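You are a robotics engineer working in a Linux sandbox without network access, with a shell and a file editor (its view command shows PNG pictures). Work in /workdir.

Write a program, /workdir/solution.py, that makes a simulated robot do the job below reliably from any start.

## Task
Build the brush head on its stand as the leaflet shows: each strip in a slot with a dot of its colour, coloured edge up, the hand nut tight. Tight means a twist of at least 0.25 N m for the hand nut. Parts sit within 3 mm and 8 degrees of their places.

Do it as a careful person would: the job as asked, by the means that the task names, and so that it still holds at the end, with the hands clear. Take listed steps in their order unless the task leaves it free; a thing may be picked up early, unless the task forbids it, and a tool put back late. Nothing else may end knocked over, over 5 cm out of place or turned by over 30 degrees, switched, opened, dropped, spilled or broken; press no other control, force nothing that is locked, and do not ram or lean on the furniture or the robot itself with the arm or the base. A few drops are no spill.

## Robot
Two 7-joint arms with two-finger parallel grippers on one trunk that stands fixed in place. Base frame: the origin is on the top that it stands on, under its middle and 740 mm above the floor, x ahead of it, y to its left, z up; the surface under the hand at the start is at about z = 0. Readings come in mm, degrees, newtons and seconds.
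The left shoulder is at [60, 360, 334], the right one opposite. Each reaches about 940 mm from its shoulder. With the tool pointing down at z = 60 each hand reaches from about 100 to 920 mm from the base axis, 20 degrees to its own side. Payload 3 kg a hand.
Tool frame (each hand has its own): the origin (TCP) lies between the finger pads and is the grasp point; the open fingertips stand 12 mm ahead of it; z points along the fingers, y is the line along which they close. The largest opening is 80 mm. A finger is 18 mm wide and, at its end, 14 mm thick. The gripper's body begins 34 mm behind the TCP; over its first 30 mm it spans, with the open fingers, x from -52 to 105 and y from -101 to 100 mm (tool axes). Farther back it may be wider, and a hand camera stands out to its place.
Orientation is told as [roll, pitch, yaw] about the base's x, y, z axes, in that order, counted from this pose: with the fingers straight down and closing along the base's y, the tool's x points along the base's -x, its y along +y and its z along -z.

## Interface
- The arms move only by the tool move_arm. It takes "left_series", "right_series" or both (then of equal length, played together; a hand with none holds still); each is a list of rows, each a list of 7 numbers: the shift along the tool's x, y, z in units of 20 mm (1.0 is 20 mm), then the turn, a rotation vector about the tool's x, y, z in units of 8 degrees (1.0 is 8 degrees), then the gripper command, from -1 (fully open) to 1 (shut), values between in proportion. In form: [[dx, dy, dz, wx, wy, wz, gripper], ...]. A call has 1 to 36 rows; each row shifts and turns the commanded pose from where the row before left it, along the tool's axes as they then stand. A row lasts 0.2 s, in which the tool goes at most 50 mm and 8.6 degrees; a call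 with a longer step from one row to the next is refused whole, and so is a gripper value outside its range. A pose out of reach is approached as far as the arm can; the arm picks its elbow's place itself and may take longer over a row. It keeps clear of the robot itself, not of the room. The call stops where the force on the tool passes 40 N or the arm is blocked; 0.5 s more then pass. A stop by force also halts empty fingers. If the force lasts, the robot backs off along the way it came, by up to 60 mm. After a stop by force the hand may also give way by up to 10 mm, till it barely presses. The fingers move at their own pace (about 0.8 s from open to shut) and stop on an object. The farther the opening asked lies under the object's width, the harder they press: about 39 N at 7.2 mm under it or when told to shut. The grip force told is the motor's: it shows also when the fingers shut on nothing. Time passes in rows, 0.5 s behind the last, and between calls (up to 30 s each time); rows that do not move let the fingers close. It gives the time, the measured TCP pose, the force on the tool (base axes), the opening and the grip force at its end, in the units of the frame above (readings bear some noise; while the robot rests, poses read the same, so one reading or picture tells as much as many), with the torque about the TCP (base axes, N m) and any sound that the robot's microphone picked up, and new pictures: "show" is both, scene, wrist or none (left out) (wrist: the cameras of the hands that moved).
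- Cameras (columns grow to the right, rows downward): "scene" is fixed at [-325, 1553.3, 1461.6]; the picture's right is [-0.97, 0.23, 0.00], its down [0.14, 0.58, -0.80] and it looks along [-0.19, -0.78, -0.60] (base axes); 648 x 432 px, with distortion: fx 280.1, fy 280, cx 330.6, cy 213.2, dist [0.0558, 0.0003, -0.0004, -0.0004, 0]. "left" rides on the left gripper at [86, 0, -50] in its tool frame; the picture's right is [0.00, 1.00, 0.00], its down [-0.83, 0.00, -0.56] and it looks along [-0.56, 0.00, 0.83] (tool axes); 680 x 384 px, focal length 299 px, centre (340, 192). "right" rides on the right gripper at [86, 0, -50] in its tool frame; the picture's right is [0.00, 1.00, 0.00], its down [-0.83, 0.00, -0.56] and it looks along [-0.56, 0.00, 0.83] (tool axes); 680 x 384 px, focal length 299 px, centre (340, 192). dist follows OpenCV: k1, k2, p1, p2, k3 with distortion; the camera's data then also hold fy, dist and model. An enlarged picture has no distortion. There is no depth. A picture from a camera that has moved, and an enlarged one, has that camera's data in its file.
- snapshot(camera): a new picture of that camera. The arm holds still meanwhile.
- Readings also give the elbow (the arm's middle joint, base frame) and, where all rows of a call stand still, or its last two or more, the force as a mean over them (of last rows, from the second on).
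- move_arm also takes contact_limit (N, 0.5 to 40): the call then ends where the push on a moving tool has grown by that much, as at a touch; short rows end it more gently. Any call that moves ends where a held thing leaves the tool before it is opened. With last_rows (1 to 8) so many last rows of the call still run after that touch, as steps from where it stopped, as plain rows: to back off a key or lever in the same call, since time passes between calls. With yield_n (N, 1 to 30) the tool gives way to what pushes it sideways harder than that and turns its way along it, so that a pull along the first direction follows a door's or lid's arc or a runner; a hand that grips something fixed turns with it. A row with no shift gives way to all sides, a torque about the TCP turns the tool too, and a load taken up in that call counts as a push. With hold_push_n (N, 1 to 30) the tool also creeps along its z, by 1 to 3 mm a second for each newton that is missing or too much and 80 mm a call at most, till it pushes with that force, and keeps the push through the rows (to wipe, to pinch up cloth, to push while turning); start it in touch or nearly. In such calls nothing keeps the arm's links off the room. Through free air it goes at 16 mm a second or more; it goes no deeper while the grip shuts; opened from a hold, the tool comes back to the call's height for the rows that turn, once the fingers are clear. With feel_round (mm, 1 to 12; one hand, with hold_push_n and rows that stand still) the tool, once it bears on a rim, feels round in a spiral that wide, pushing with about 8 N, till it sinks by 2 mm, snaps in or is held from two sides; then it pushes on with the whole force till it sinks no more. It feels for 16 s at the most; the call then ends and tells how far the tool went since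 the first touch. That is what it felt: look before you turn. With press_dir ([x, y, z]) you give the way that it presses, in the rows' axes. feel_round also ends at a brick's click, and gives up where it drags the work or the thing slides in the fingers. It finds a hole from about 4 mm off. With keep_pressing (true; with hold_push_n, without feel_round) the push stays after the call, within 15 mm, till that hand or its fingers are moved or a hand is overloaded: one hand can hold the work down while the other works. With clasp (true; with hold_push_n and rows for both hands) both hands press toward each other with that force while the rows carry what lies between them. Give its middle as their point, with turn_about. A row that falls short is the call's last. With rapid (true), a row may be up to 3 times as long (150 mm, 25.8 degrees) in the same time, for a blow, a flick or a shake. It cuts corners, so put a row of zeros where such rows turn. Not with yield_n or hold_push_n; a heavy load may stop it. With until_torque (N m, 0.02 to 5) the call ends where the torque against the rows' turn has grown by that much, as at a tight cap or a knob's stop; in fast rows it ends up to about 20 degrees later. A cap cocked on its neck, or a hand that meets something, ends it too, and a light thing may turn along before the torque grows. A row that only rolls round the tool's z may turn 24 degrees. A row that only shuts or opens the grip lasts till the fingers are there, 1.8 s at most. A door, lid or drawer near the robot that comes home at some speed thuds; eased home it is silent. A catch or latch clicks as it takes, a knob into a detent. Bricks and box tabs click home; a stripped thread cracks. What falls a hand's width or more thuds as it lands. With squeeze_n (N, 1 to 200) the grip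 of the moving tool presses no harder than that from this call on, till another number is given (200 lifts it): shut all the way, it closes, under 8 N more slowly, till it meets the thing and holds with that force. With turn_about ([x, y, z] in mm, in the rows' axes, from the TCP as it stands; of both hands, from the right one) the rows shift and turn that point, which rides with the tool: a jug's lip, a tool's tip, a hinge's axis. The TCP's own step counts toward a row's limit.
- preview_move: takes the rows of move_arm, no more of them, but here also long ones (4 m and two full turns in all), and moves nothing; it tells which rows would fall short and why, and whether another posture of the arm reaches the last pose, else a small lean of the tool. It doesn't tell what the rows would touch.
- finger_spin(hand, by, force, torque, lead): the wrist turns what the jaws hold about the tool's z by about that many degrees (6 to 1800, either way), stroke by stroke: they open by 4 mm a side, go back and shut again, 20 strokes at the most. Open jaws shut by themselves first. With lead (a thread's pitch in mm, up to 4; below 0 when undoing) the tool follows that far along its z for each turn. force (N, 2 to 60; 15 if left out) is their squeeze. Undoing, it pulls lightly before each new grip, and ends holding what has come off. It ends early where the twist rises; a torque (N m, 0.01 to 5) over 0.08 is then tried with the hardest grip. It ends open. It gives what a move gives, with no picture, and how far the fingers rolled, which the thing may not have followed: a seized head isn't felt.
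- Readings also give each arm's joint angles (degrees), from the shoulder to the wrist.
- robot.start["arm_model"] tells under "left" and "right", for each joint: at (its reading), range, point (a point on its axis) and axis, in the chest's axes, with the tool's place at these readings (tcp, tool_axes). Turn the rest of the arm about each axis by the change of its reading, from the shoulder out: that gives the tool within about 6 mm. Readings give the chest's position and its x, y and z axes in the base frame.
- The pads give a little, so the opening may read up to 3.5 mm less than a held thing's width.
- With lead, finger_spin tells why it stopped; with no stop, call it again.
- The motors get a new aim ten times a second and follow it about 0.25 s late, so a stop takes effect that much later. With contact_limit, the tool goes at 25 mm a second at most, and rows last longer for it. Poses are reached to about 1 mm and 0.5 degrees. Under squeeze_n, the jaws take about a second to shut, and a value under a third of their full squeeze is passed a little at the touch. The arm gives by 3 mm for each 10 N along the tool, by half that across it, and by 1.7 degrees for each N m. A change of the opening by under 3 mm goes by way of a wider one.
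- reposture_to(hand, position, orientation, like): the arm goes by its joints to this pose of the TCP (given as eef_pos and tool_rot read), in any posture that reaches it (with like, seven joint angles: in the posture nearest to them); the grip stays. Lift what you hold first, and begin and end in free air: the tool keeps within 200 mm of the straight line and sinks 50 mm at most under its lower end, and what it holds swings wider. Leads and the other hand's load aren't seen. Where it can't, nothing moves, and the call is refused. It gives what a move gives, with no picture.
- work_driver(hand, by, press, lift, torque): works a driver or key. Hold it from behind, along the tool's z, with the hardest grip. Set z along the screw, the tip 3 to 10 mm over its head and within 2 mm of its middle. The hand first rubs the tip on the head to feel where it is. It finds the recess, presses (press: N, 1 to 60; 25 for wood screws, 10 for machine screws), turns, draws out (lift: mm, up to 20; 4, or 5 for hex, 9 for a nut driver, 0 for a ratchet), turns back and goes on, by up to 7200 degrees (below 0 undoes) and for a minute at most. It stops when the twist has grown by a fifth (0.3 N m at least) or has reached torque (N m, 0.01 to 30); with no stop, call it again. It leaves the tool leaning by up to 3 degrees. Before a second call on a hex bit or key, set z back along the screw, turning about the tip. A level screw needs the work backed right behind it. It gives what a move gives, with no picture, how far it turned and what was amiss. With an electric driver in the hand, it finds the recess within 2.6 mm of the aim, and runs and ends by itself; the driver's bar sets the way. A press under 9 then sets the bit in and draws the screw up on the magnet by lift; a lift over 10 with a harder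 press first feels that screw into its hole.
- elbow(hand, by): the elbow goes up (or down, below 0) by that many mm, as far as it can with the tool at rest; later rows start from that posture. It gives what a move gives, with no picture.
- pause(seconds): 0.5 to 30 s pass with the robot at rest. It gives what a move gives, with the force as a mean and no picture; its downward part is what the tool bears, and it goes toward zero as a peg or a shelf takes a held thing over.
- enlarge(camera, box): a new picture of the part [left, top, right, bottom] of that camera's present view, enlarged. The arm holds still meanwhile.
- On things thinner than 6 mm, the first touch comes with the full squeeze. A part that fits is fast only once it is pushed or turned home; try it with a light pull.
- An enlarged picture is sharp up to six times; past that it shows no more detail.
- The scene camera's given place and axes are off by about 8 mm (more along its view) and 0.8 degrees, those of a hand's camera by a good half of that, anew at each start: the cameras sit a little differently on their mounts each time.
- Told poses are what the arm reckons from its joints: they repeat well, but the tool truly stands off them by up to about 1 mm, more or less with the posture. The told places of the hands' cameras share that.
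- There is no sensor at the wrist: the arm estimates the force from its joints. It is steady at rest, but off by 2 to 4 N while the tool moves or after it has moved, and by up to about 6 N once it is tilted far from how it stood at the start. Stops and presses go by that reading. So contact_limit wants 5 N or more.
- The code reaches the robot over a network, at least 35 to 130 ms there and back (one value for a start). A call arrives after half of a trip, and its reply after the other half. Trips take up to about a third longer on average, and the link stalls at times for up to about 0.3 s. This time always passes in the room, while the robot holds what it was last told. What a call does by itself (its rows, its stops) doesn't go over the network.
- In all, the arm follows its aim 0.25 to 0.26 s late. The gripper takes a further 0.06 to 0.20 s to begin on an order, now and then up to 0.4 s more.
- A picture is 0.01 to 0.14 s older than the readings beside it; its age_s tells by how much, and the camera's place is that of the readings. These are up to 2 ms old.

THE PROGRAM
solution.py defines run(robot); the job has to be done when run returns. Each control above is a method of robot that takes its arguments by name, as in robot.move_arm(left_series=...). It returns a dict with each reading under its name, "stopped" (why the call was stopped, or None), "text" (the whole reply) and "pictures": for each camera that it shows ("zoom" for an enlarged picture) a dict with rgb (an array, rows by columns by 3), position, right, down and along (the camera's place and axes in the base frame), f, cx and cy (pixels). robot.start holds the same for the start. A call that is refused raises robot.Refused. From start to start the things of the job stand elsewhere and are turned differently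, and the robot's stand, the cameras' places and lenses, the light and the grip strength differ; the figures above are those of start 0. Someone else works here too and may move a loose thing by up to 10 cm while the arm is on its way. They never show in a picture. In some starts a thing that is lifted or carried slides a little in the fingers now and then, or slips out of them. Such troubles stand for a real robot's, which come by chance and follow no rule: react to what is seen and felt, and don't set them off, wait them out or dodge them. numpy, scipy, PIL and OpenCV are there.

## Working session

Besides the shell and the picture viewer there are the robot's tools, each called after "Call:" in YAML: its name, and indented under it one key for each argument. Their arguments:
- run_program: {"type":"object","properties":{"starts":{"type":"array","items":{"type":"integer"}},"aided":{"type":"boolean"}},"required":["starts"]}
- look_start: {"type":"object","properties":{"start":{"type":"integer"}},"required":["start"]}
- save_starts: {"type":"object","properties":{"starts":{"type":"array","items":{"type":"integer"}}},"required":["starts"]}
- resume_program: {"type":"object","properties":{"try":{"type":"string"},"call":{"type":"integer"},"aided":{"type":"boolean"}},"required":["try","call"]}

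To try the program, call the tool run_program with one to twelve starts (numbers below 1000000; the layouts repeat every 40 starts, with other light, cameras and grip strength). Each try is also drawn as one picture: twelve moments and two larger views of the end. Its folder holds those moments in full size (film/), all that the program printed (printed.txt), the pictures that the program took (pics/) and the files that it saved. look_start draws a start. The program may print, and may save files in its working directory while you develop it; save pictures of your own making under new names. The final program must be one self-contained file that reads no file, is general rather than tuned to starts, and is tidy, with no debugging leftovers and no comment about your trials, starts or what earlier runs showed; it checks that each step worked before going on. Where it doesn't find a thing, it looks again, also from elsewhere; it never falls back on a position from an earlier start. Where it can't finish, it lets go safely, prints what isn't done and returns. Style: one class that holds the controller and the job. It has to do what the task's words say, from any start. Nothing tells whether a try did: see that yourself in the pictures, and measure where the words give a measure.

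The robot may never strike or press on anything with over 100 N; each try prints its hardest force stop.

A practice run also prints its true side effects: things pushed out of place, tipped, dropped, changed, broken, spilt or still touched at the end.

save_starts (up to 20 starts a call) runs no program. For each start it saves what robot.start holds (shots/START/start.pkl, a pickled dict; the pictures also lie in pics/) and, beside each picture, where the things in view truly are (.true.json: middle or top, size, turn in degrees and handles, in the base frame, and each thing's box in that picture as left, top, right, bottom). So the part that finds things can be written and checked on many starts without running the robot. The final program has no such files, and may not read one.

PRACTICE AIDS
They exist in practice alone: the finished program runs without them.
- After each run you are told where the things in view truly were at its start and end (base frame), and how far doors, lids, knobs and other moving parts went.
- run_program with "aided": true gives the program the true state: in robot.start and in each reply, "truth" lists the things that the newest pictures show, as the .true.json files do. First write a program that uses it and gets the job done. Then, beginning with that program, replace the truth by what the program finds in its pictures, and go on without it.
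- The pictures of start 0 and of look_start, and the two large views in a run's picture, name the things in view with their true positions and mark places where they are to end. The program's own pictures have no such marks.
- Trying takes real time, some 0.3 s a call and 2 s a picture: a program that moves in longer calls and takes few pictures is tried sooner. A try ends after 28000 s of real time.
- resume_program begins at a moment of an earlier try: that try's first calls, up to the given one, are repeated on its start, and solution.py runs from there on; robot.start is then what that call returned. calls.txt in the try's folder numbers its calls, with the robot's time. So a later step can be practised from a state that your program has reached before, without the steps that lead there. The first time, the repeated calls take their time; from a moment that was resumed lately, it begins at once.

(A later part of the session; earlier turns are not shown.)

Call:
run_program:
  starts: [1035,1036,1037,1038,1039,1040,1041,1042,1043,1044,1045,1046]
  aided: false

```text
start 1035: the program ran to its end; ended at 1151 s after 786 calls; force stops 0; side effects: none; picture: runs/047_start1035/film.png
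truly, at the start (base frame, mm): slotted hub middle [400.0, 402.0, 33.0], turned -27.0 degrees; spacer ring middle [171.0, 340.0, 8.0], turned 83.0 degrees; end flange middle [130.0, 192.0, 4.0], turned -102.0 degrees; spacer ring middle [159.0, 72.0, 8.0], turned 124.0 degrees; end flange middle [358.0, -182.0, 16.0], turned -155.0 degrees; red brush strip middle [318.0, 255.0, 37.0], turned -90.0 degrees; blue brush strip middle [318.0, -65.0, 37.0], turned -90.0 degrees; red brush strip middle [362.0, 255.0, 37.0], turned -90.0 degrees; blue brush strip middle [362.0, -65.0, 37.0], turned -90.0 degrees; red brush strip middle [406.0, 255.0, 37.0], turned -90.0 degrees; blue brush strip middle [406.0, -65.0, 37.0], turned -90.0 degrees; red brush strip middle [450.0, 255.0, 37.0], turned -90.0 degrees; blue brush strip middle [450.0, -65.0, 37.0], turned -90.0 degrees; thick washer middle [250.0, 140.0, 22.0], turned -90.0 degrees; hand nut middle [250.0, 288.0, 20.0], turned -20.0 degrees; leaflet middle [588.0, 112.0, 133.0], turned -89.0 degrees
truly, at the end (base frame, mm): slotted hub middle [365.0, 95.0, 91.0], turned -3.0 degrees; spacer ring middle [367.0, 95.0, 132.0], turned 137.0 degrees; end flange middle [366.0, 95.0, 120.0], turned -22.0 degrees; spacer ring middle [366.0, 95.0, 50.0], turned -21.0 degrees; end flange middle [366.0, 95.0, 62.0], turned -98.0 degrees; red brush strip middle [319.0, 97.0, 90.0], turned 177.0 degrees; blue brush strip middle [331.0, 63.0, 90.0], turned -138.0 degrees; red brush strip middle [363.0, 48.0, 90.0], turned -93.0 degrees; blue brush strip middle [334.0, 129.0, 90.0], turned 132.0 degrees; red brush strip middle [367.0, 141.0, 90.0], turned 87.0 degrees; blue brush strip middle [396.0, 60.0, 90.0], turned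 -48.0 degrees; red brush strip middle [411.0, 92.0, 90.0], turned -3.0 degrees; blue brush strip middle [400.0, 126.0, 90.0], turned 42.0 degrees; thick washer middle [365.0, 95.0, 142.0], turned -97.0 degrees; hand nut middle [365.0, 95.0, 152.0], turned -116.0 degrees
The brush head is built; its nut stands fast at a twist of 0.51 N m.

start 1036: the program ran to its end; ended at 1158 s after 774 calls; force stops 0; side effects: none; picture: runs/047_start1036/film.png
truly, at the start (base frame, mm): slotted hub middle [401.0, 434.0, 25.0], turned 133.0 degrees; end flange middle [400.0, 345.0, 16.0], turned -6.0 degrees; end flange middle [201.0, 4.0, 13.0], turned -22.0 degrees; red brush strip middle [318.0, 255.0, 37.0], turned -90.0 degrees; blue brush strip middle [318.0, -65.0, 37.0], turned -90.0 degrees; red brush strip middle [362.0, 255.0, 37.0], turned -90.0 degrees; blue brush strip middle [362.0, -65.0, 37.0], turned -90.0 degrees; red brush strip middle [406.0, 255.0, 37.0], turned -90.0 degrees; blue brush strip middle [406.0, -65.0, 37.0], turned -90.0 degrees; red brush strip middle [450.0, 255.0, 37.0], turned -90.0 degrees; blue brush strip middle [450.0, -65.0, 37.0], turned -90.0 degrees; hand nut middle [257.0, -182.0, 20.0], turned 73.0 degrees; leaflet middle [605.0, 87.0, 133.0], turned -90.0 degrees; cup hinge middle [470.0, -245.0, 31.0], turned -90.0 degrees; dressing stand middle [365.0, 95.0, 85.0], turned -90.0 degrees; brush head kit board middle [340.0, 95.0, 12.0], turned -90.0 degrees
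truly, at the end (base frame, mm): slotted hub middle [365.0, 95.0, 91.0], turned 88.0 degrees; spacer ring middle [366.0, 95.0, 132.0], turned 109.0 degrees; end flange middle [365.0, 96.0, 120.0], turned -9.0 degrees; red brush strip middle [318.0, 97.0, 90.0], turned 178.0 degrees; blue brush strip middle [331.0, 63.0, 90.0], turned -137.0 degrees; red brush strip middle [366.0, 141.0, 90.0], turned 88.0 degrees; blue brush strip middle [333.0, 129.0, 90.0], turned 133.0 degrees; red brush strip middle [363.0, 49.0, 90.0], turned -92.0 degrees; blue brush strip middle [396.0, 61.0, 90.0], turned -47.0 degrees; red brush strip middle [411.0, 93.0, 90.0], turned -2.0 degrees; blue brush strip middle [398.0, 126.0, 90.0], turned 43.0 degrees; hand nut middle [365.0, 95.0, 152.0], turned -174.0 degrees
The brush head is built; its nut stands fast at a twist of 0.61 N m.

start 1037: the program ran to its end; ended at 1323 s after 899 calls; force stops 0; side effects: none; picture: runs/047_start1037/film.png
truly, at the start (base frame, mm): slotted hub middle [313.0, 338.0, 37.0], turned 75.0 degrees; end flange middle [221.0, 320.0, 16.0], turned 61.0 degrees; red brush strip middle [318.0, 255.0, 37.0], turned -90.0 degrees; blue brush strip middle [318.0, -65.0, 37.0], turned -90.0 degrees; red brush strip middle [362.0, 255.0, 37.0], turned -90.0 degrees; blue brush strip middle [362.0, -65.0, 37.0], turned -90.0 degrees; red brush strip middle [406.0, 255.0, 37.0], turned -90.0 degrees; blue brush strip middle [406.0, -65.0, 37.0], turned -90.0 degrees; red brush strip middle [450.0, 255.0, 37.0], turned -90.0 degrees; blue brush strip middle [450.0, -65.0, 37.0], turned -90.0 degrees; leaflet middle [603.0, 85.0, 133.0], turned -91.0 degrees; cup hinge middle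 [470.0, -245.0, 31.0], turned -90.0 degrees; cup hinge middle [470.0, -325.0, 31.0], turned -90.0 degrees; dressing stand middle [365.0, 95.0, 85.0], turned -90.0 degrees; door rail middle [315.0, -252.0, 9.0], turned 0.0 degrees; brush head kit board middle [340.0, 95.0, 12.0], turned -90.0 degrees
truly, at the end (base frame, mm): slotted hub middle [365.0, 94.0, 91.0], turned 88.0 degrees; spacer ring middle [364.0, 94.0, 50.0], turned -69.0 degrees; end flange middle [364.0, 94.0, 120.0], turned 74.0 degrees; spacer ring middle [364.0, 94.0, 132.0], turned 38.0 degrees; end flange middle [364.0, 94.0, 62.0], turned 164.0 degrees; red brush strip middle [319.0, 96.0, 90.0], turned 178.0 degrees; blue brush strip middle [331.0, 63.0, 90.0], turned -137.0 degrees; red brush strip middle [363.0, 48.0, 90.0], turned -92.0 degrees; blue brush strip middle [333.0, 128.0, 90.0], turned 133.0 degrees; red brush strip middle [367.0, 141.0, 90.0], turned 88.0 degrees; blue brush strip middle [396.0, 60.0, 90.0], turned -47.0 degrees; red brush strip middle [411.0, 92.0, 90.0], turned -2.0 degrees; blue brush strip middle [399.0, 126.0, 90.0], turned 43.0 degrees; thick washer middle [365.0, 94.0, 142.0], turned 136.0 degrees; hand nut middle [365.0, 94.0, 152.0], turned -110.0 degrees
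The brush head is built; its nut stands fast at a twist of 0.47 N m.

start 1038: the program ran to its end; ended at 1299 s after 870 calls; force stops 0; side effects: none; picture: runs/047_start1038/film.png
truly, at the start (base frame, mm): slotted hub middle [381.0, 353.0, 37.0], turned -113.0 degrees; spacer ring middle [236.0, 61.0, 20.0], turned 15.0 degrees; end flange middle [190.0, 370.0, 11.0], turned 51.0 degrees; spacer ring middle [217.0, -75.0, 20.0], turned 176.0 degrees; end flange middle [292.0, -183.0, 16.0], turned 0.0 degrees; red brush strip middle [318.0, 255.0, 37.0], turned -90.0 degrees; blue brush strip middle [318.0, -65.0, 37.0], turned -90.0 degrees; red brush strip middle [362.0, 255.0, 37.0], turned -90.0 degrees; blue brush strip middle [362.0, -65.0, 37.0], turned -90.0 degrees; red brush strip middle [406.0, 255.0, 37.0], turned -90.0 degrees; blue brush strip middle [406.0, -65.0, 37.0], turned -90.0 degrees; red brush strip middle [450.0, 255.0, 37.0], turned -90.0 degrees; blue brush strip middle [450.0, -65.0, 37.0], turned -90.0 degrees; thick washer middle [250.0, 140.0, 22.0], turned -90.0 degrees; hand nut middle [166.0, 115.0, 8.0], turned -31.0 degrees; leaflet middle [613.0, 95.0, 133.0], turned -89.0 degrees
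truly, at the end (base frame, mm): slotted hub middle [366.0, 94.0, 91.0], turned 89.0 degrees; spacer ring middle [365.0, 94.0, 132.0], turned -97.0 degrees; end flange middle [364.0, 94.0, 120.0], turned 14.0 degrees; spacer ring middle [364.0, 94.0, 50.0], turned -36.0 degrees; end flange middle [365.0, 94.0, 62.0], turned -95.0 degrees; red brush strip middle [319.0, 95.0, 90.0], turned 179.0 degrees; blue brush strip middle [332.0, 62.0, 90.0], turned -136.0 degrees; red brush strip middle [367.0, 140.0, 90.0], turned 89.0 degrees; blue brush strip middle [334.0, 127.0, 90.0], turned 134.0 degrees; red brush strip middle [365.0, 48.0, 90.0], turned -91.0 degrees; blue brush strip middle [399.0, 126.0, 90.0], turned 44.0 degrees; red brush strip middle [412.0, 93.0, 90.0], turned -1.0 degrees; blue brush strip middle [397.0, 60.0, 90.0], turned -46.0 degrees; thick washer middle [365.0, 94.0, 142.0], turned 139.0 degrees; hand nut middle [365.0, 94.0, 152.0], turned 55.0 degrees
The brush head is built; its nut stands fast at a twist of 0.34 N m.

start 1039: the program ran to its end; ended at 1307 s after 857 calls; force stops 0; side effects: none; picture: runs/047_start1039/film.png
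truly, at the start (base frame, mm): slotted hub middle [424.0, 749.0, 37.0], turned -135.0 degrees; spacer ring middle [238.0, 746.0, 20.0], turned 139.0 degrees; end flange middle [124.0, 675.0, 4.0], turned 93.0 degrees; spacer ring middle [309.0, 207.0, 20.0], turned -100.0 degrees; end flange middle [151.0, 474.0, 4.0], turned 107.0 degrees; red brush strip middle [318.0, 655.0, 37.0], turned -90.0 degrees; blue brush strip middle [318.0, 335.0, 37.0], turned -90.0 degrees; red brush strip middle [362.0, 655.0, 37.0], turned -90.0 degrees; blue brush strip middle [362.0, 335.0, 37.0], turned -90.0 degrees; red brush strip middle [406.0, 655.0, 37.0], turned -90.0 degrees; blue brush strip middle [406.0, 335.0, 37.0], turned -90.0 degrees; red brush strip middle [450.0, 655.0, 37.0], turned -90.0 degrees; blue brush strip middle [450.0, 335.0, 37.0], turned -90.0 degrees; thick washer middle [250.0, 540.0, 22.0], turned -90.0 degrees; hand nut middle [395.0, 234.0, 20.0], turned 20.0 degrees; cup hinge middle [470.0, 75.0, 31.0], turned -90.0 degrees
truly, at the end (base frame, mm): slotted hub middle [365.0, 495.0, 91.0], turned -90.0 degrees; end flange middle [365.0, 494.0, 62.0], turned 7.0 degrees; spacer ring middle [365.0, 494.0, 132.0], turned 130.0 degrees; end flange middle [365.0, 494.0, 120.0], turned -44.0 degrees; red brush strip middle [365.0, 541.0, 90.0], turned 90.0 degrees; blue brush strip middle [332.0, 528.0, 90.0], turned 135.0 degrees; red brush strip middle [319.0, 495.0, 90.0], turned 180.0 degrees; blue brush strip middle [398.0, 528.0, 90.0], turned 45.0 degrees; red brush strip middle [365.0, 449.0, 90.0], turned -90.0 degrees; blue brush strip middle [332.0, 462.0, 90.0], turned -135.0 degrees; red brush strip middle [411.0, 495.0, 90.0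], turned 0.0 degrees; blue brush strip middle [398.0, 463.0, 90.0], turned -45.0 degrees; thick washer middle [365.0, 495.0, 142.0], turned 171.0 degrees; hand nut middle [365.0, 495.0, 152.0], turned 147.0 degrees
The brush head is built; its nut stands fast at a twist of 0.59 N m.

start 1040: the program ran to its end; ended at 1325 s after 895 calls; force stops 0; side effects: none; picture: runs/047_start1040/film.png
truly, at the start (base frame, mm): slotted hub middle [428.0, 354.0, 37.0], turned 92.0 degrees; spacer ring middle [181.0, 201.0, 8.0], turned 48.0 degrees; end flange middle [203.0, 379.0, 13.0], turned 176.0 degrees; spacer ring middle [438.0, -2.0, 20.0], turned -108.0 degrees; end flange middle [143.0, -107.0, 4.0], turned -118.0 degrees; red brush strip middle [318.0, 255.0, 37.0], turned -90.0 degrees; blue brush strip middle [318.0, -65.0, 37.0], turned -90.0 degrees; red brush strip middle [362.0, 255.0, 37.0], turned -90.0 degrees; blue brush strip middle [362.0, -65.0, 37.0], turned -90.0 degrees; red brush strip middle [406.0, 255.0, 37.0], turned -90.0 degrees; blue brush strip middle [406.0, -65.0, 37.0], turned -90.0 degrees; red brush strip middle [450.0, 255.0, 37.0], turned -90.0 degrees; blue brush strip middle [450.0, -65.0, 37.0], turned -90.0 degrees; thick washer middle [250.0, 140.0, 22.0], turned -90.0 degrees; hand nut middle [342.0, -186.0, 20.0], turned 132.0 degrees; leaflet middle [596.0, 138.0, 133.0], turned -92.0 degrees
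truly, at the end (base frame, mm): slotted hub middle [365.0, 95.0, 91.0], turned 177.0 degrees; spacer ring middle [366.0, 95.0, 132.0], turned -70.0 degrees; end flange middle [366.0, 95.0, 120.0], turned -144.0 degrees; red brush strip middle [319.0, 97.0, 90.0], turned 177.0 degrees; blue brush strip middle [331.0, 64.0, 90.0], turned -138.0 degrees; red brush strip middle [368.0, 141.0, 90.0], turned 87.0 degrees; blue brush strip middle [334.0, 130.0, 90.0], turned 132.0 degrees; red brush strip middle [362.0, 49.0, 90.0], turned -93.0 degrees; blue brush strip middle [396.0, 61.0, 90.0], turned -48.0 degrees; red brush strip middle [411.0, 92.0, 90.0], turned -3.0 degrees; blue brush strip middle [399.0, 126.0, 90.0], turned 42.0 degrees; hand nut middle [365.0, 95.0, 152.0], turned 26.0 degrees
The brush head is built; its nut stands fast at a twist of 0.26 N m.

start 1041: the program ran to its end; ended at 1058 s after 709 calls; force stops 0; side effects: none; picture: runs/047_start1041/film.png
truly, at the start (base frame, mm): slotted hub middle [249.0, 58.0, 37.0], turned -84.0 degrees; spacer ring middle [291.0, 352.0, 20.0], turned 131.0 degrees; end flange middle [439.0, 379.0, 16.0], turned 45.0 degrees; spacer ring middle [461.0, 29.0, 20.0], turned 79.0 degrees; end flange middle [147.0, 88.0, 4.0], turned 45.0 degrees; red brush strip middle [318.0, 255.0, 37.0], turned -90.0 degrees; blue brush strip middle [318.0, -65.0, 37.0], turned -90.0 degrees; red brush strip middle [362.0, 255.0, 37.0], turned -90.0 degrees; blue brush strip middle [362.0, -65.0, 37.0], turned -90.0 degrees; red brush strip middle [406.0, 255.0, 37.0], turned -90.0 degrees; blue brush strip middle [406.0, -65.0, 37.0], turned -90.0 degrees; red brush strip middle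 [450.0, 255.0, 37.0], turned -90.0 degrees; blue brush strip middle [450.0, -65.0, 37.0], turned -90.0 degrees; thick washer middle [250.0, 140.0, 22.0], turned -90.0 degrees; hand nut middle [169.0, -103.0, 8.0], turned 161.0 degrees; cup hinge middle [470.0, -245.0, 31.0], turned -90.0 degrees
truly, at the end (base frame, mm): slotted hub middle [364.0, 95.0, 91.0], turned -91.0 degrees; spacer ring middle [363.0, 95.0, 132.0], turned 47.0 degrees; end flange middle [363.0, 95.0, 62.0], turned 161.0 degrees; end flange middle [363.0, 95.0, 120.0], turned -138.0 degrees; red brush strip middle [318.0, 96.0, 90.0], turned 179.0 degrees; blue brush strip middle [331.0, 63.0, 90.0], turned -136.0 degrees; red brush strip middle [365.0, 141.0, 90.0], turned 89.0 degrees; blue brush strip middle [332.0, 129.0, 90.0], turned 134.0 degrees; red brush strip middle [363.0, 49.0, 90.0], turned -91.0 degrees; blue brush strip middle [397.0, 128.0, 90.0], turned 44.0 degrees; red brush strip middle [410.0, 94.0, 90.0], turned -1.0 degrees; blue brush strip middle [396.0, 62.0, 90.0], turned -46.0 degrees; thick washer middle [364.0, 95.0, 142.0], turned -60.0 degrees; hand nut middle [364.0, 95.0, 152.0], turned 168.0 degrees
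The brush head is built; its nut stands fast at a twist of 0.59 N m.

start 1042: the program ran to its end; ended at 1141 s after 756 calls; force stops 0; side effects: none; picture: runs/047_start1042/film.png
truly, at the start (base frame, mm): slotted hub middle [232.0, 363.0, 31.0], turned 44.0 degrees; end flange middle [407.0, 349.0, 12.0], turned -15.0 degrees; spacer ring middle [491.0, -49.0, 15.0], turned -99.0 degrees; end flange middle [407.0, -195.0, 16.0], turned 162.0 degrees; red brush strip middle [318.0, 205.0, 37.0], turned -90.0 degrees; blue brush strip middle [318.0, -115.0, 37.0], turned -90.0 degrees; red brush strip middle [362.0, 205.0, 37.0], turned -90.0 degrees; blue brush strip middle [362.0, -115.0, 37.0], turned -90.0 degrees; red brush strip middle [406.0, 205.0, 37.0], turned -90.0 degrees; blue brush strip middle [406.0, -115.0, 37.0], turned -90.0 degrees; red brush strip middle [450.0, 205.0, 37.0], turned -90.0 degrees; blue brush strip middle [450.0, -115.0, 37.0], turned -90.0 degrees; leaflet middle [611.0, 84.0, 133.0], turned -89.0 degrees; cup hinge middle [470.0, -295.0, 31.0], turned -90.0 degrees; dressing stand middle [365.0, 45.0, 85.0], turned -90.0 degrees; cup hinge middle [470.0, -375.0, 31.0], turned -90.0 degrees
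truly, at the end (base frame, mm): slotted hub middle [365.0, 46.0, 91.0], turned 88.0 degrees; spacer ring middle [364.0, 46.0, 50.0], turned -14.0 degrees; end flange middle [364.0, 46.0, 120.0], turned 16.0 degrees; spacer ring middle [363.0, 46.0, 132.0], turned -149.0 degrees; end flange middle [364.0, 45.0, 62.0], turned -136.0 degrees; red brush strip middle [318.0, 48.0, 90.0], turned 178.0 degrees; blue brush strip middle [331.0, 14.0, 90.0], turned -137.0 degrees; red brush strip middle [363.0, 0.0, 90.0], turned -92.0 degrees; blue brush strip middle [333.0, 80.0, 90.0], turned 133.0 degrees; red brush strip middle [366.0, 92.0, 90.0], turned 88.0 degrees; blue brush strip middle [396.0, 12.0, 90.0], turned -47.0 degrees; red brush strip middle [411.0, 44.0, 90.0], turned -2.0 degrees; blue brush strip middle [398.0, 77.0, 90.0], turned 43.0 degrees; thick washer middle [364.0, 45.0, 142.0], turned -10.0 degrees; hand nut middle [364.0, 46.0, 152.0], turned 97.0 degrees
The brush head is built; its nut stands fast at a twist of 0.59 N m.

start 1043: the program ran to its end; ended at 2874 s after 1565 calls; force stops 0; side effects: none; picture: runs/047_start1043/film.png
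truly, at the start (base frame, mm): slotted hub middle [439.0, 510.0, 31.0], turned 178.0 degrees; red brush strip middle [318.0, 355.0, 37.0], turned -90.0 degrees; blue brush strip middle [318.0, 35.0, 37.0], turned -90.0 degrees; red brush strip middle [362.0, 355.0, 37.0], turned -90.0 degrees; blue brush strip middle [362.0, 35.0, 37.0], turned -90.0 degrees; red brush strip middle [406.0, 355.0, 37.0], turned -90.0 degrees; blue brush strip middle [406.0, 35.0, 37.0], turned -90.0 degrees; red brush strip middle [450.0, 355.0, 37.0], turned -90.0 degrees; blue brush strip middle [450.0, 35.0, 37.0], turned -90.0 degrees; hand nut middle [181.0, 58.0, 8.0], turned -170.0 degrees; leaflet middle [604.0, 177.0, 133.0], turned -92.0 degrees; cup hinge middle [470.0, -145.0, 31.0], turned -90.0 degrees; dressing stand middle [365.0, 195.0, 85.0], turned -90.0 degrees; brush head kit board middle [340.0, 195.0, 12.0], turned -90.0 degrees; cup hinge middle [470.0, -225.0, 31.0], turned -90.0 degrees; door rail middle [315.0, -152.0, 9.0], turned 0.0 degrees
truly, at the end (base frame, mm): slotted hub middle [364.0, 195.0, 91.0], turned 84.0 degrees; spacer ring middle [363.0, 195.0, 132.0], turned 68.0 degrees; end flange middle [364.0, 195.0, 120.0], turned 154.0 degrees; end flange middle [363.0, 195.0, 62.0], turned -70.0 degrees; red brush strip middle [318.0, 199.0, 90.0], turned 174.0 degrees; blue brush strip middle [328.0, 166.0, 90.0], turned -141.0 degrees; red brush strip middle [369.0, 241.0, 90.0], turned 84.0 degrees; blue brush strip middle [400.0, 224.0, 90.0], turned 39.0 degrees; red brush strip middle [360.0, 149.0, 90.0], turned -96.0 degrees; blue brush strip middle [335.0, 230.0, 90.0], turned 129.0 degrees; red brush strip middle [410.0, 190.0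, 90.0], turned -6.0 degrees; blue brush strip middle [394.0, 159.0, 90.0], turned -51.0 degrees; hand nut middle [365.0, 195.0, 152.0], turned 115.0 degrees
truly, parts that move: sander head turns from 0 (shut) to 70 (open) degrees: -0 at the start, -0 to -0 on the way, -0 at the end
The brush head is built; its nut stands fast at a twist of 0.47 N m.

start 1044: the program ran to its end; ended at 1175 s after 773 calls; force stops 0; side effects: none; picture: runs/047_start1044/film.png
truly, at the start (base frame, mm): slotted hub middle [154.0, 178.0, 25.0], turned -50.0 degrees; spacer ring middle [402.0, 328.0, 20.0], turned 14.0 degrees; end flange middle [311.0, 368.0, 16.0], turned -123.0 degrees; spacer ring middle [202.0, -14.0, 16.0], turned -66.0 degrees; end flange middle [141.0, -157.0, 4.0], turned -19.0 degrees; red brush strip middle [318.0, 255.0, 37.0], turned -90.0 degrees; blue brush strip middle [318.0, -65.0, 37.0], turned -90.0 degrees; red brush strip middle [362.0, 255.0, 37.0], turned -90.0 degrees; blue brush strip middle [362.0, -65.0, 37.0], turned -90.0 degrees; red brush strip middle [406.0, 255.0, 37.0], turned -90.0 degrees; blue brush strip middle [406.0, -65.0, 37.0], turned -90.0 degrees; red brush strip middle [450.0, 255.0, 37.0], turned -90.0 degrees; blue brush strip middle [450.0, -65.0, 37.0], turned -90.0 degrees; thick washer middle [250.0, 140.0, 22.0], turned -90.0 degrees; hand nut middle [266.0, -116.0, 20.0], turned -86.0 degrees; leaflet middle [597.0, 200.0, 133.0], turned -89.0 degrees
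truly, at the end (base frame, mm): slotted hub middle [365.0, 95.0, 91.0], turned -1.0 degrees; end flange middle [364.0, 95.0, 120.0], turned -33.0 degrees; spacer ring middle [364.0, 95.0, 132.0], turned -169.0 degrees; red brush strip middle [319.0, 97.0, 90.0], turned 179.0 degrees; blue brush strip middle [331.0, 64.0, 90.0], turned -136.0 degrees; red brush strip middle [364.0, 49.0, 90.0], turned -91.0 degrees; blue brush strip middle [333.0, 129.0, 90.0], turned 134.0 degrees; red brush strip middle [366.0, 142.0, 90.0], turned 89.0 degrees; blue brush strip middle [397.0, 62.0, 90.0], turned -46.0 degrees; red brush strip middle [411.0, 95.0, 90.0], turned -1.0 degrees; blue brush strip middle [398.0, 127.0, 90.0], turned 44.0 degrees; thick washer middle [365.0, 95.0, 142.0], turned -42.0 degrees; hand nut middle [365.0, 95.0, 152.0], turned 61.0 degrees
The brush head is built; its nut stands fast at a twist of 0.67 N m.

start 1045: the program ran to its end; ended at 1281 s after 825 calls; force stops 0; side effects: none; picture: runs/047_start1045/film.png
truly, at the start (base frame, mm): slotted hub middle [243.0, 349.0, 34.0], turned 75.0 degrees; spacer ring middle [344.0, 332.0, 20.0], turned -160.0 degrees; end flange middle [455.0, 296.0, 16.0], turned 155.0 degrees; spacer ring middle [192.0, -30.0, 8.0], turned -141.0 degrees; end flange middle [98.0, -5.0, 4.0], turned -167.0 degrees; red brush strip middle [318.0, 205.0, 37.0], turned -90.0 degrees; blue brush strip middle [318.0, -115.0, 37.0], turned -90.0 degrees; red brush strip middle [362.0, 205.0, 37.0], turned -90.0 degrees; blue brush strip middle [362.0, -115.0, 37.0], turned -90.0 degrees; red brush strip middle [406.0, 205.0, 37.0], turned -90.0 degrees; blue brush strip middle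 [406.0, -115.0, 37.0], turned -90.0 degrees; red brush strip middle [450.0, 205.0, 37.0], turned -90.0 degrees; blue brush strip middle [450.0, -115.0, 37.0], turned -90.0 degrees; thick washer middle [250.0, 90.0, 22.0], turned -90.0 degrees; hand nut middle [163.0, 117.0, 8.0], turned 52.0 degrees; leaflet middle [610.0, 45.0, 133.0], turned -90.0 degrees
truly, at the end (base frame, mm): slotted hub middle [364.0, 45.0, 91.0], turned 87.0 degrees; spacer ring middle [363.0, 45.0, 132.0], turned -14.0 degrees; end flange middle [363.0, 45.0, 62.0], turned -83.0 degrees; end flange middle [363.0, 45.0, 120.0], turned -134.0 degrees; red brush strip middle [318.0, 47.0, 90.0], turned 177.0 degrees; blue brush strip middle [329.0, 14.0, 90.0], turned -138.0 degrees; red brush strip middle [361.0, -1.0, 90.0], turned -93.0 degrees; blue brush strip middle [333.0, 79.0, 90.0], turned 132.0 degrees; red brush strip middle [366.0, 91.0, 90.0], turned 87.0 degrees; blue brush strip middle [395.0, 11.0, 90.0], turned -48.0 degrees; red brush strip middle [410.0, 42.0, 90.0], turned -3.0 degrees; blue brush strip middle [398.0, 76.0, 90.0], turned 42.0 degrees; thick washer middle [364.0, 45.0, 142.0], turned -104.0 degrees; hand nut middle [364.0, 45.0, 152.0], turned 144.0 degrees
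The brush head is built; its nut stands fast at a twist of 0.52 N m.

start 1046: the program ran to its end; ended at 1334 s after 861 calls; force stops 0; side effects: none; picture: runs/047_start1046/film.png
truly, at the start (base frame, mm): slotted hub middle [349.0, 414.0, 31.0], turned 125.0 degrees; end flange middle [112.0, 196.0, 4.0], turned 147.0 degrees; spacer ring middle [478.0, 52.0, 16.0], turned -118.0 degrees; blue brush strip middle [318.0, -65.0, 37.0], turned -90.0 degrees; blue brush strip middle [362.0, -65.0, 37.0], turned -90.0 degrees; red brush strip middle [406.0, 255.0, 37.0], turned -90.0 degrees; blue brush strip middle [406.0, -65.0, 37.0], turned -90.0 degrees; red brush strip middle [450.0, 255.0, 37.0], turned -90.0 degrees; blue brush strip middle [450.0, -65.0, 37.0], turned -90.0 degrees; leaflet middle [610.0, 95.0, 133.0], turned -90.0 degrees; cup hinge middle [470.0, -245.0, 31.0], turned -90.0 degrees; cup hinge middle [470.0, -325.0, 31.0], turned -90.0 degrees
truly, at the end (base frame, mm): slotted hub middle [365.0, 95.0, 91.0], turned -2.0 degrees; end flange middle [364.0, 95.0, 120.0], turned -65.0 degrees; spacer ring middle [364.0, 95.0, 131.0], turned 38.0 degrees; end flange middle [365.0, 95.0, 62.0], turned -126.0 degrees; red brush strip middle [319.0, 97.0, 90.0], turned 178.0 degrees; blue brush strip middle [332.0, 64.0, 90.0], turned -137.0 degrees; red brush strip middle [367.0, 142.0, 90.0], turned 88.0 degrees; blue brush strip middle [334.0, 129.0, 90.0], turned 133.0 degrees; red brush strip middle [364.0, 49.0, 90.0], turned -92.0 degrees; blue brush strip middle [399.0, 127.0, 90.0], turned 43.0 degrees; red brush strip middle [412.0, 94.0, 90.0], turned -2.0 degrees; blue brush strip middle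 [397.0, 62.0, 90.0], turned -47.0 degrees; hand nut middle [365.0, 95.0, 151.0], turned 148.0 degrees
The brush head is built; its nut stands fast at a twist of 0.62 N m.
```

```bash
cd /workdir; md5sum solution.py dev/final_b.py; for d in runs/047_*; do echo -n "$(grep -c finger_spin $d/calls.txt) "; done; echo; cat runs/047_start1043/printed.txt | tail -3
```

```text
aa536faf6c35802530eac684862f4ff9  solution.py
aa536faf6c35802530eac684862f4ff9  dev/final_b.py
3 3 3 3 3 3 3 3 3 3 3 3 
The brush head is built; its nut stands fast at a twist of 0.47 N m.
```

View /workdir/runs/047_start1043/film.png

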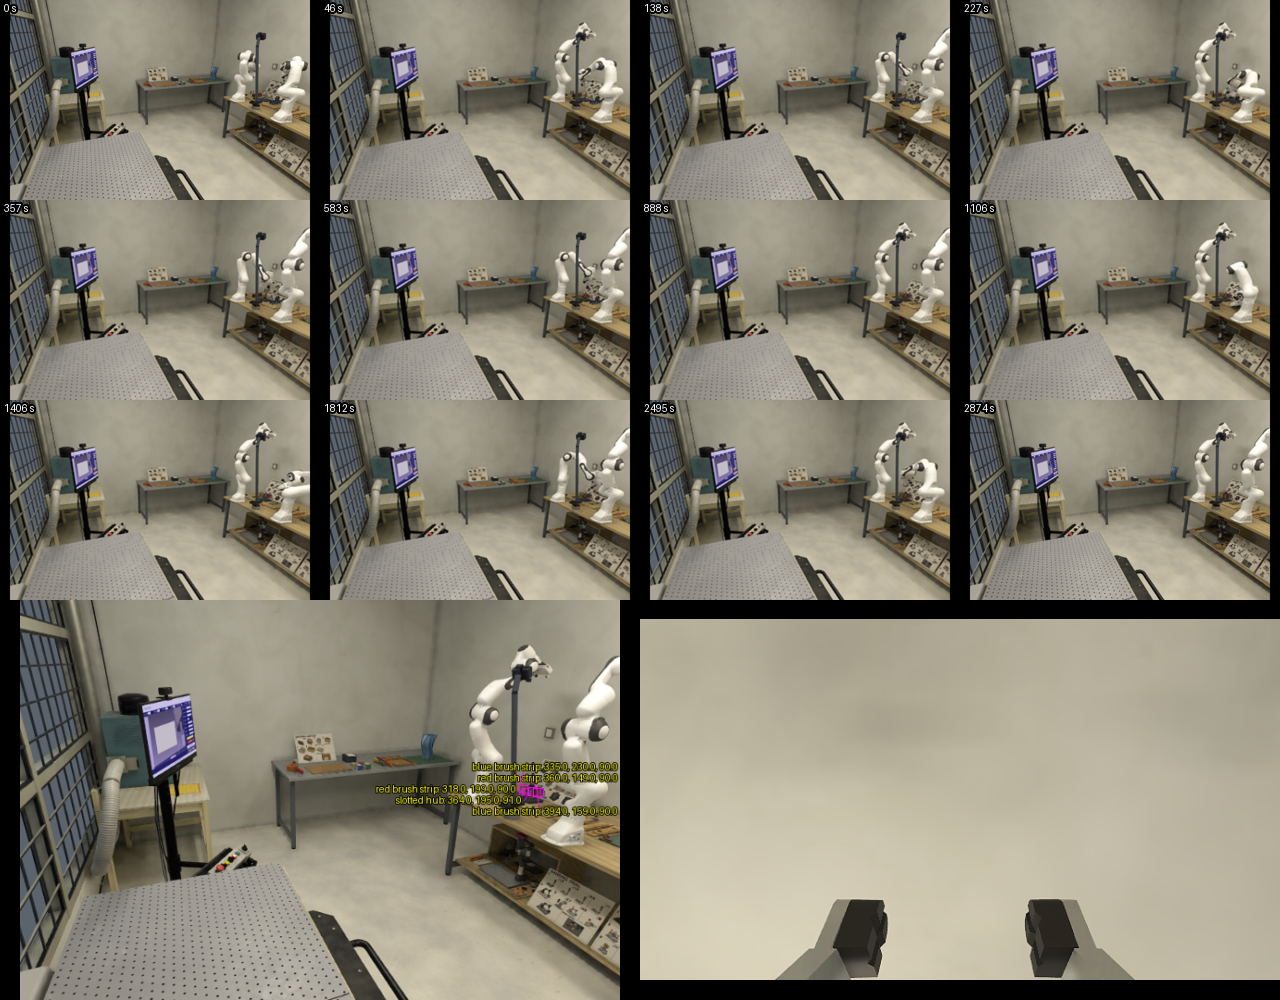

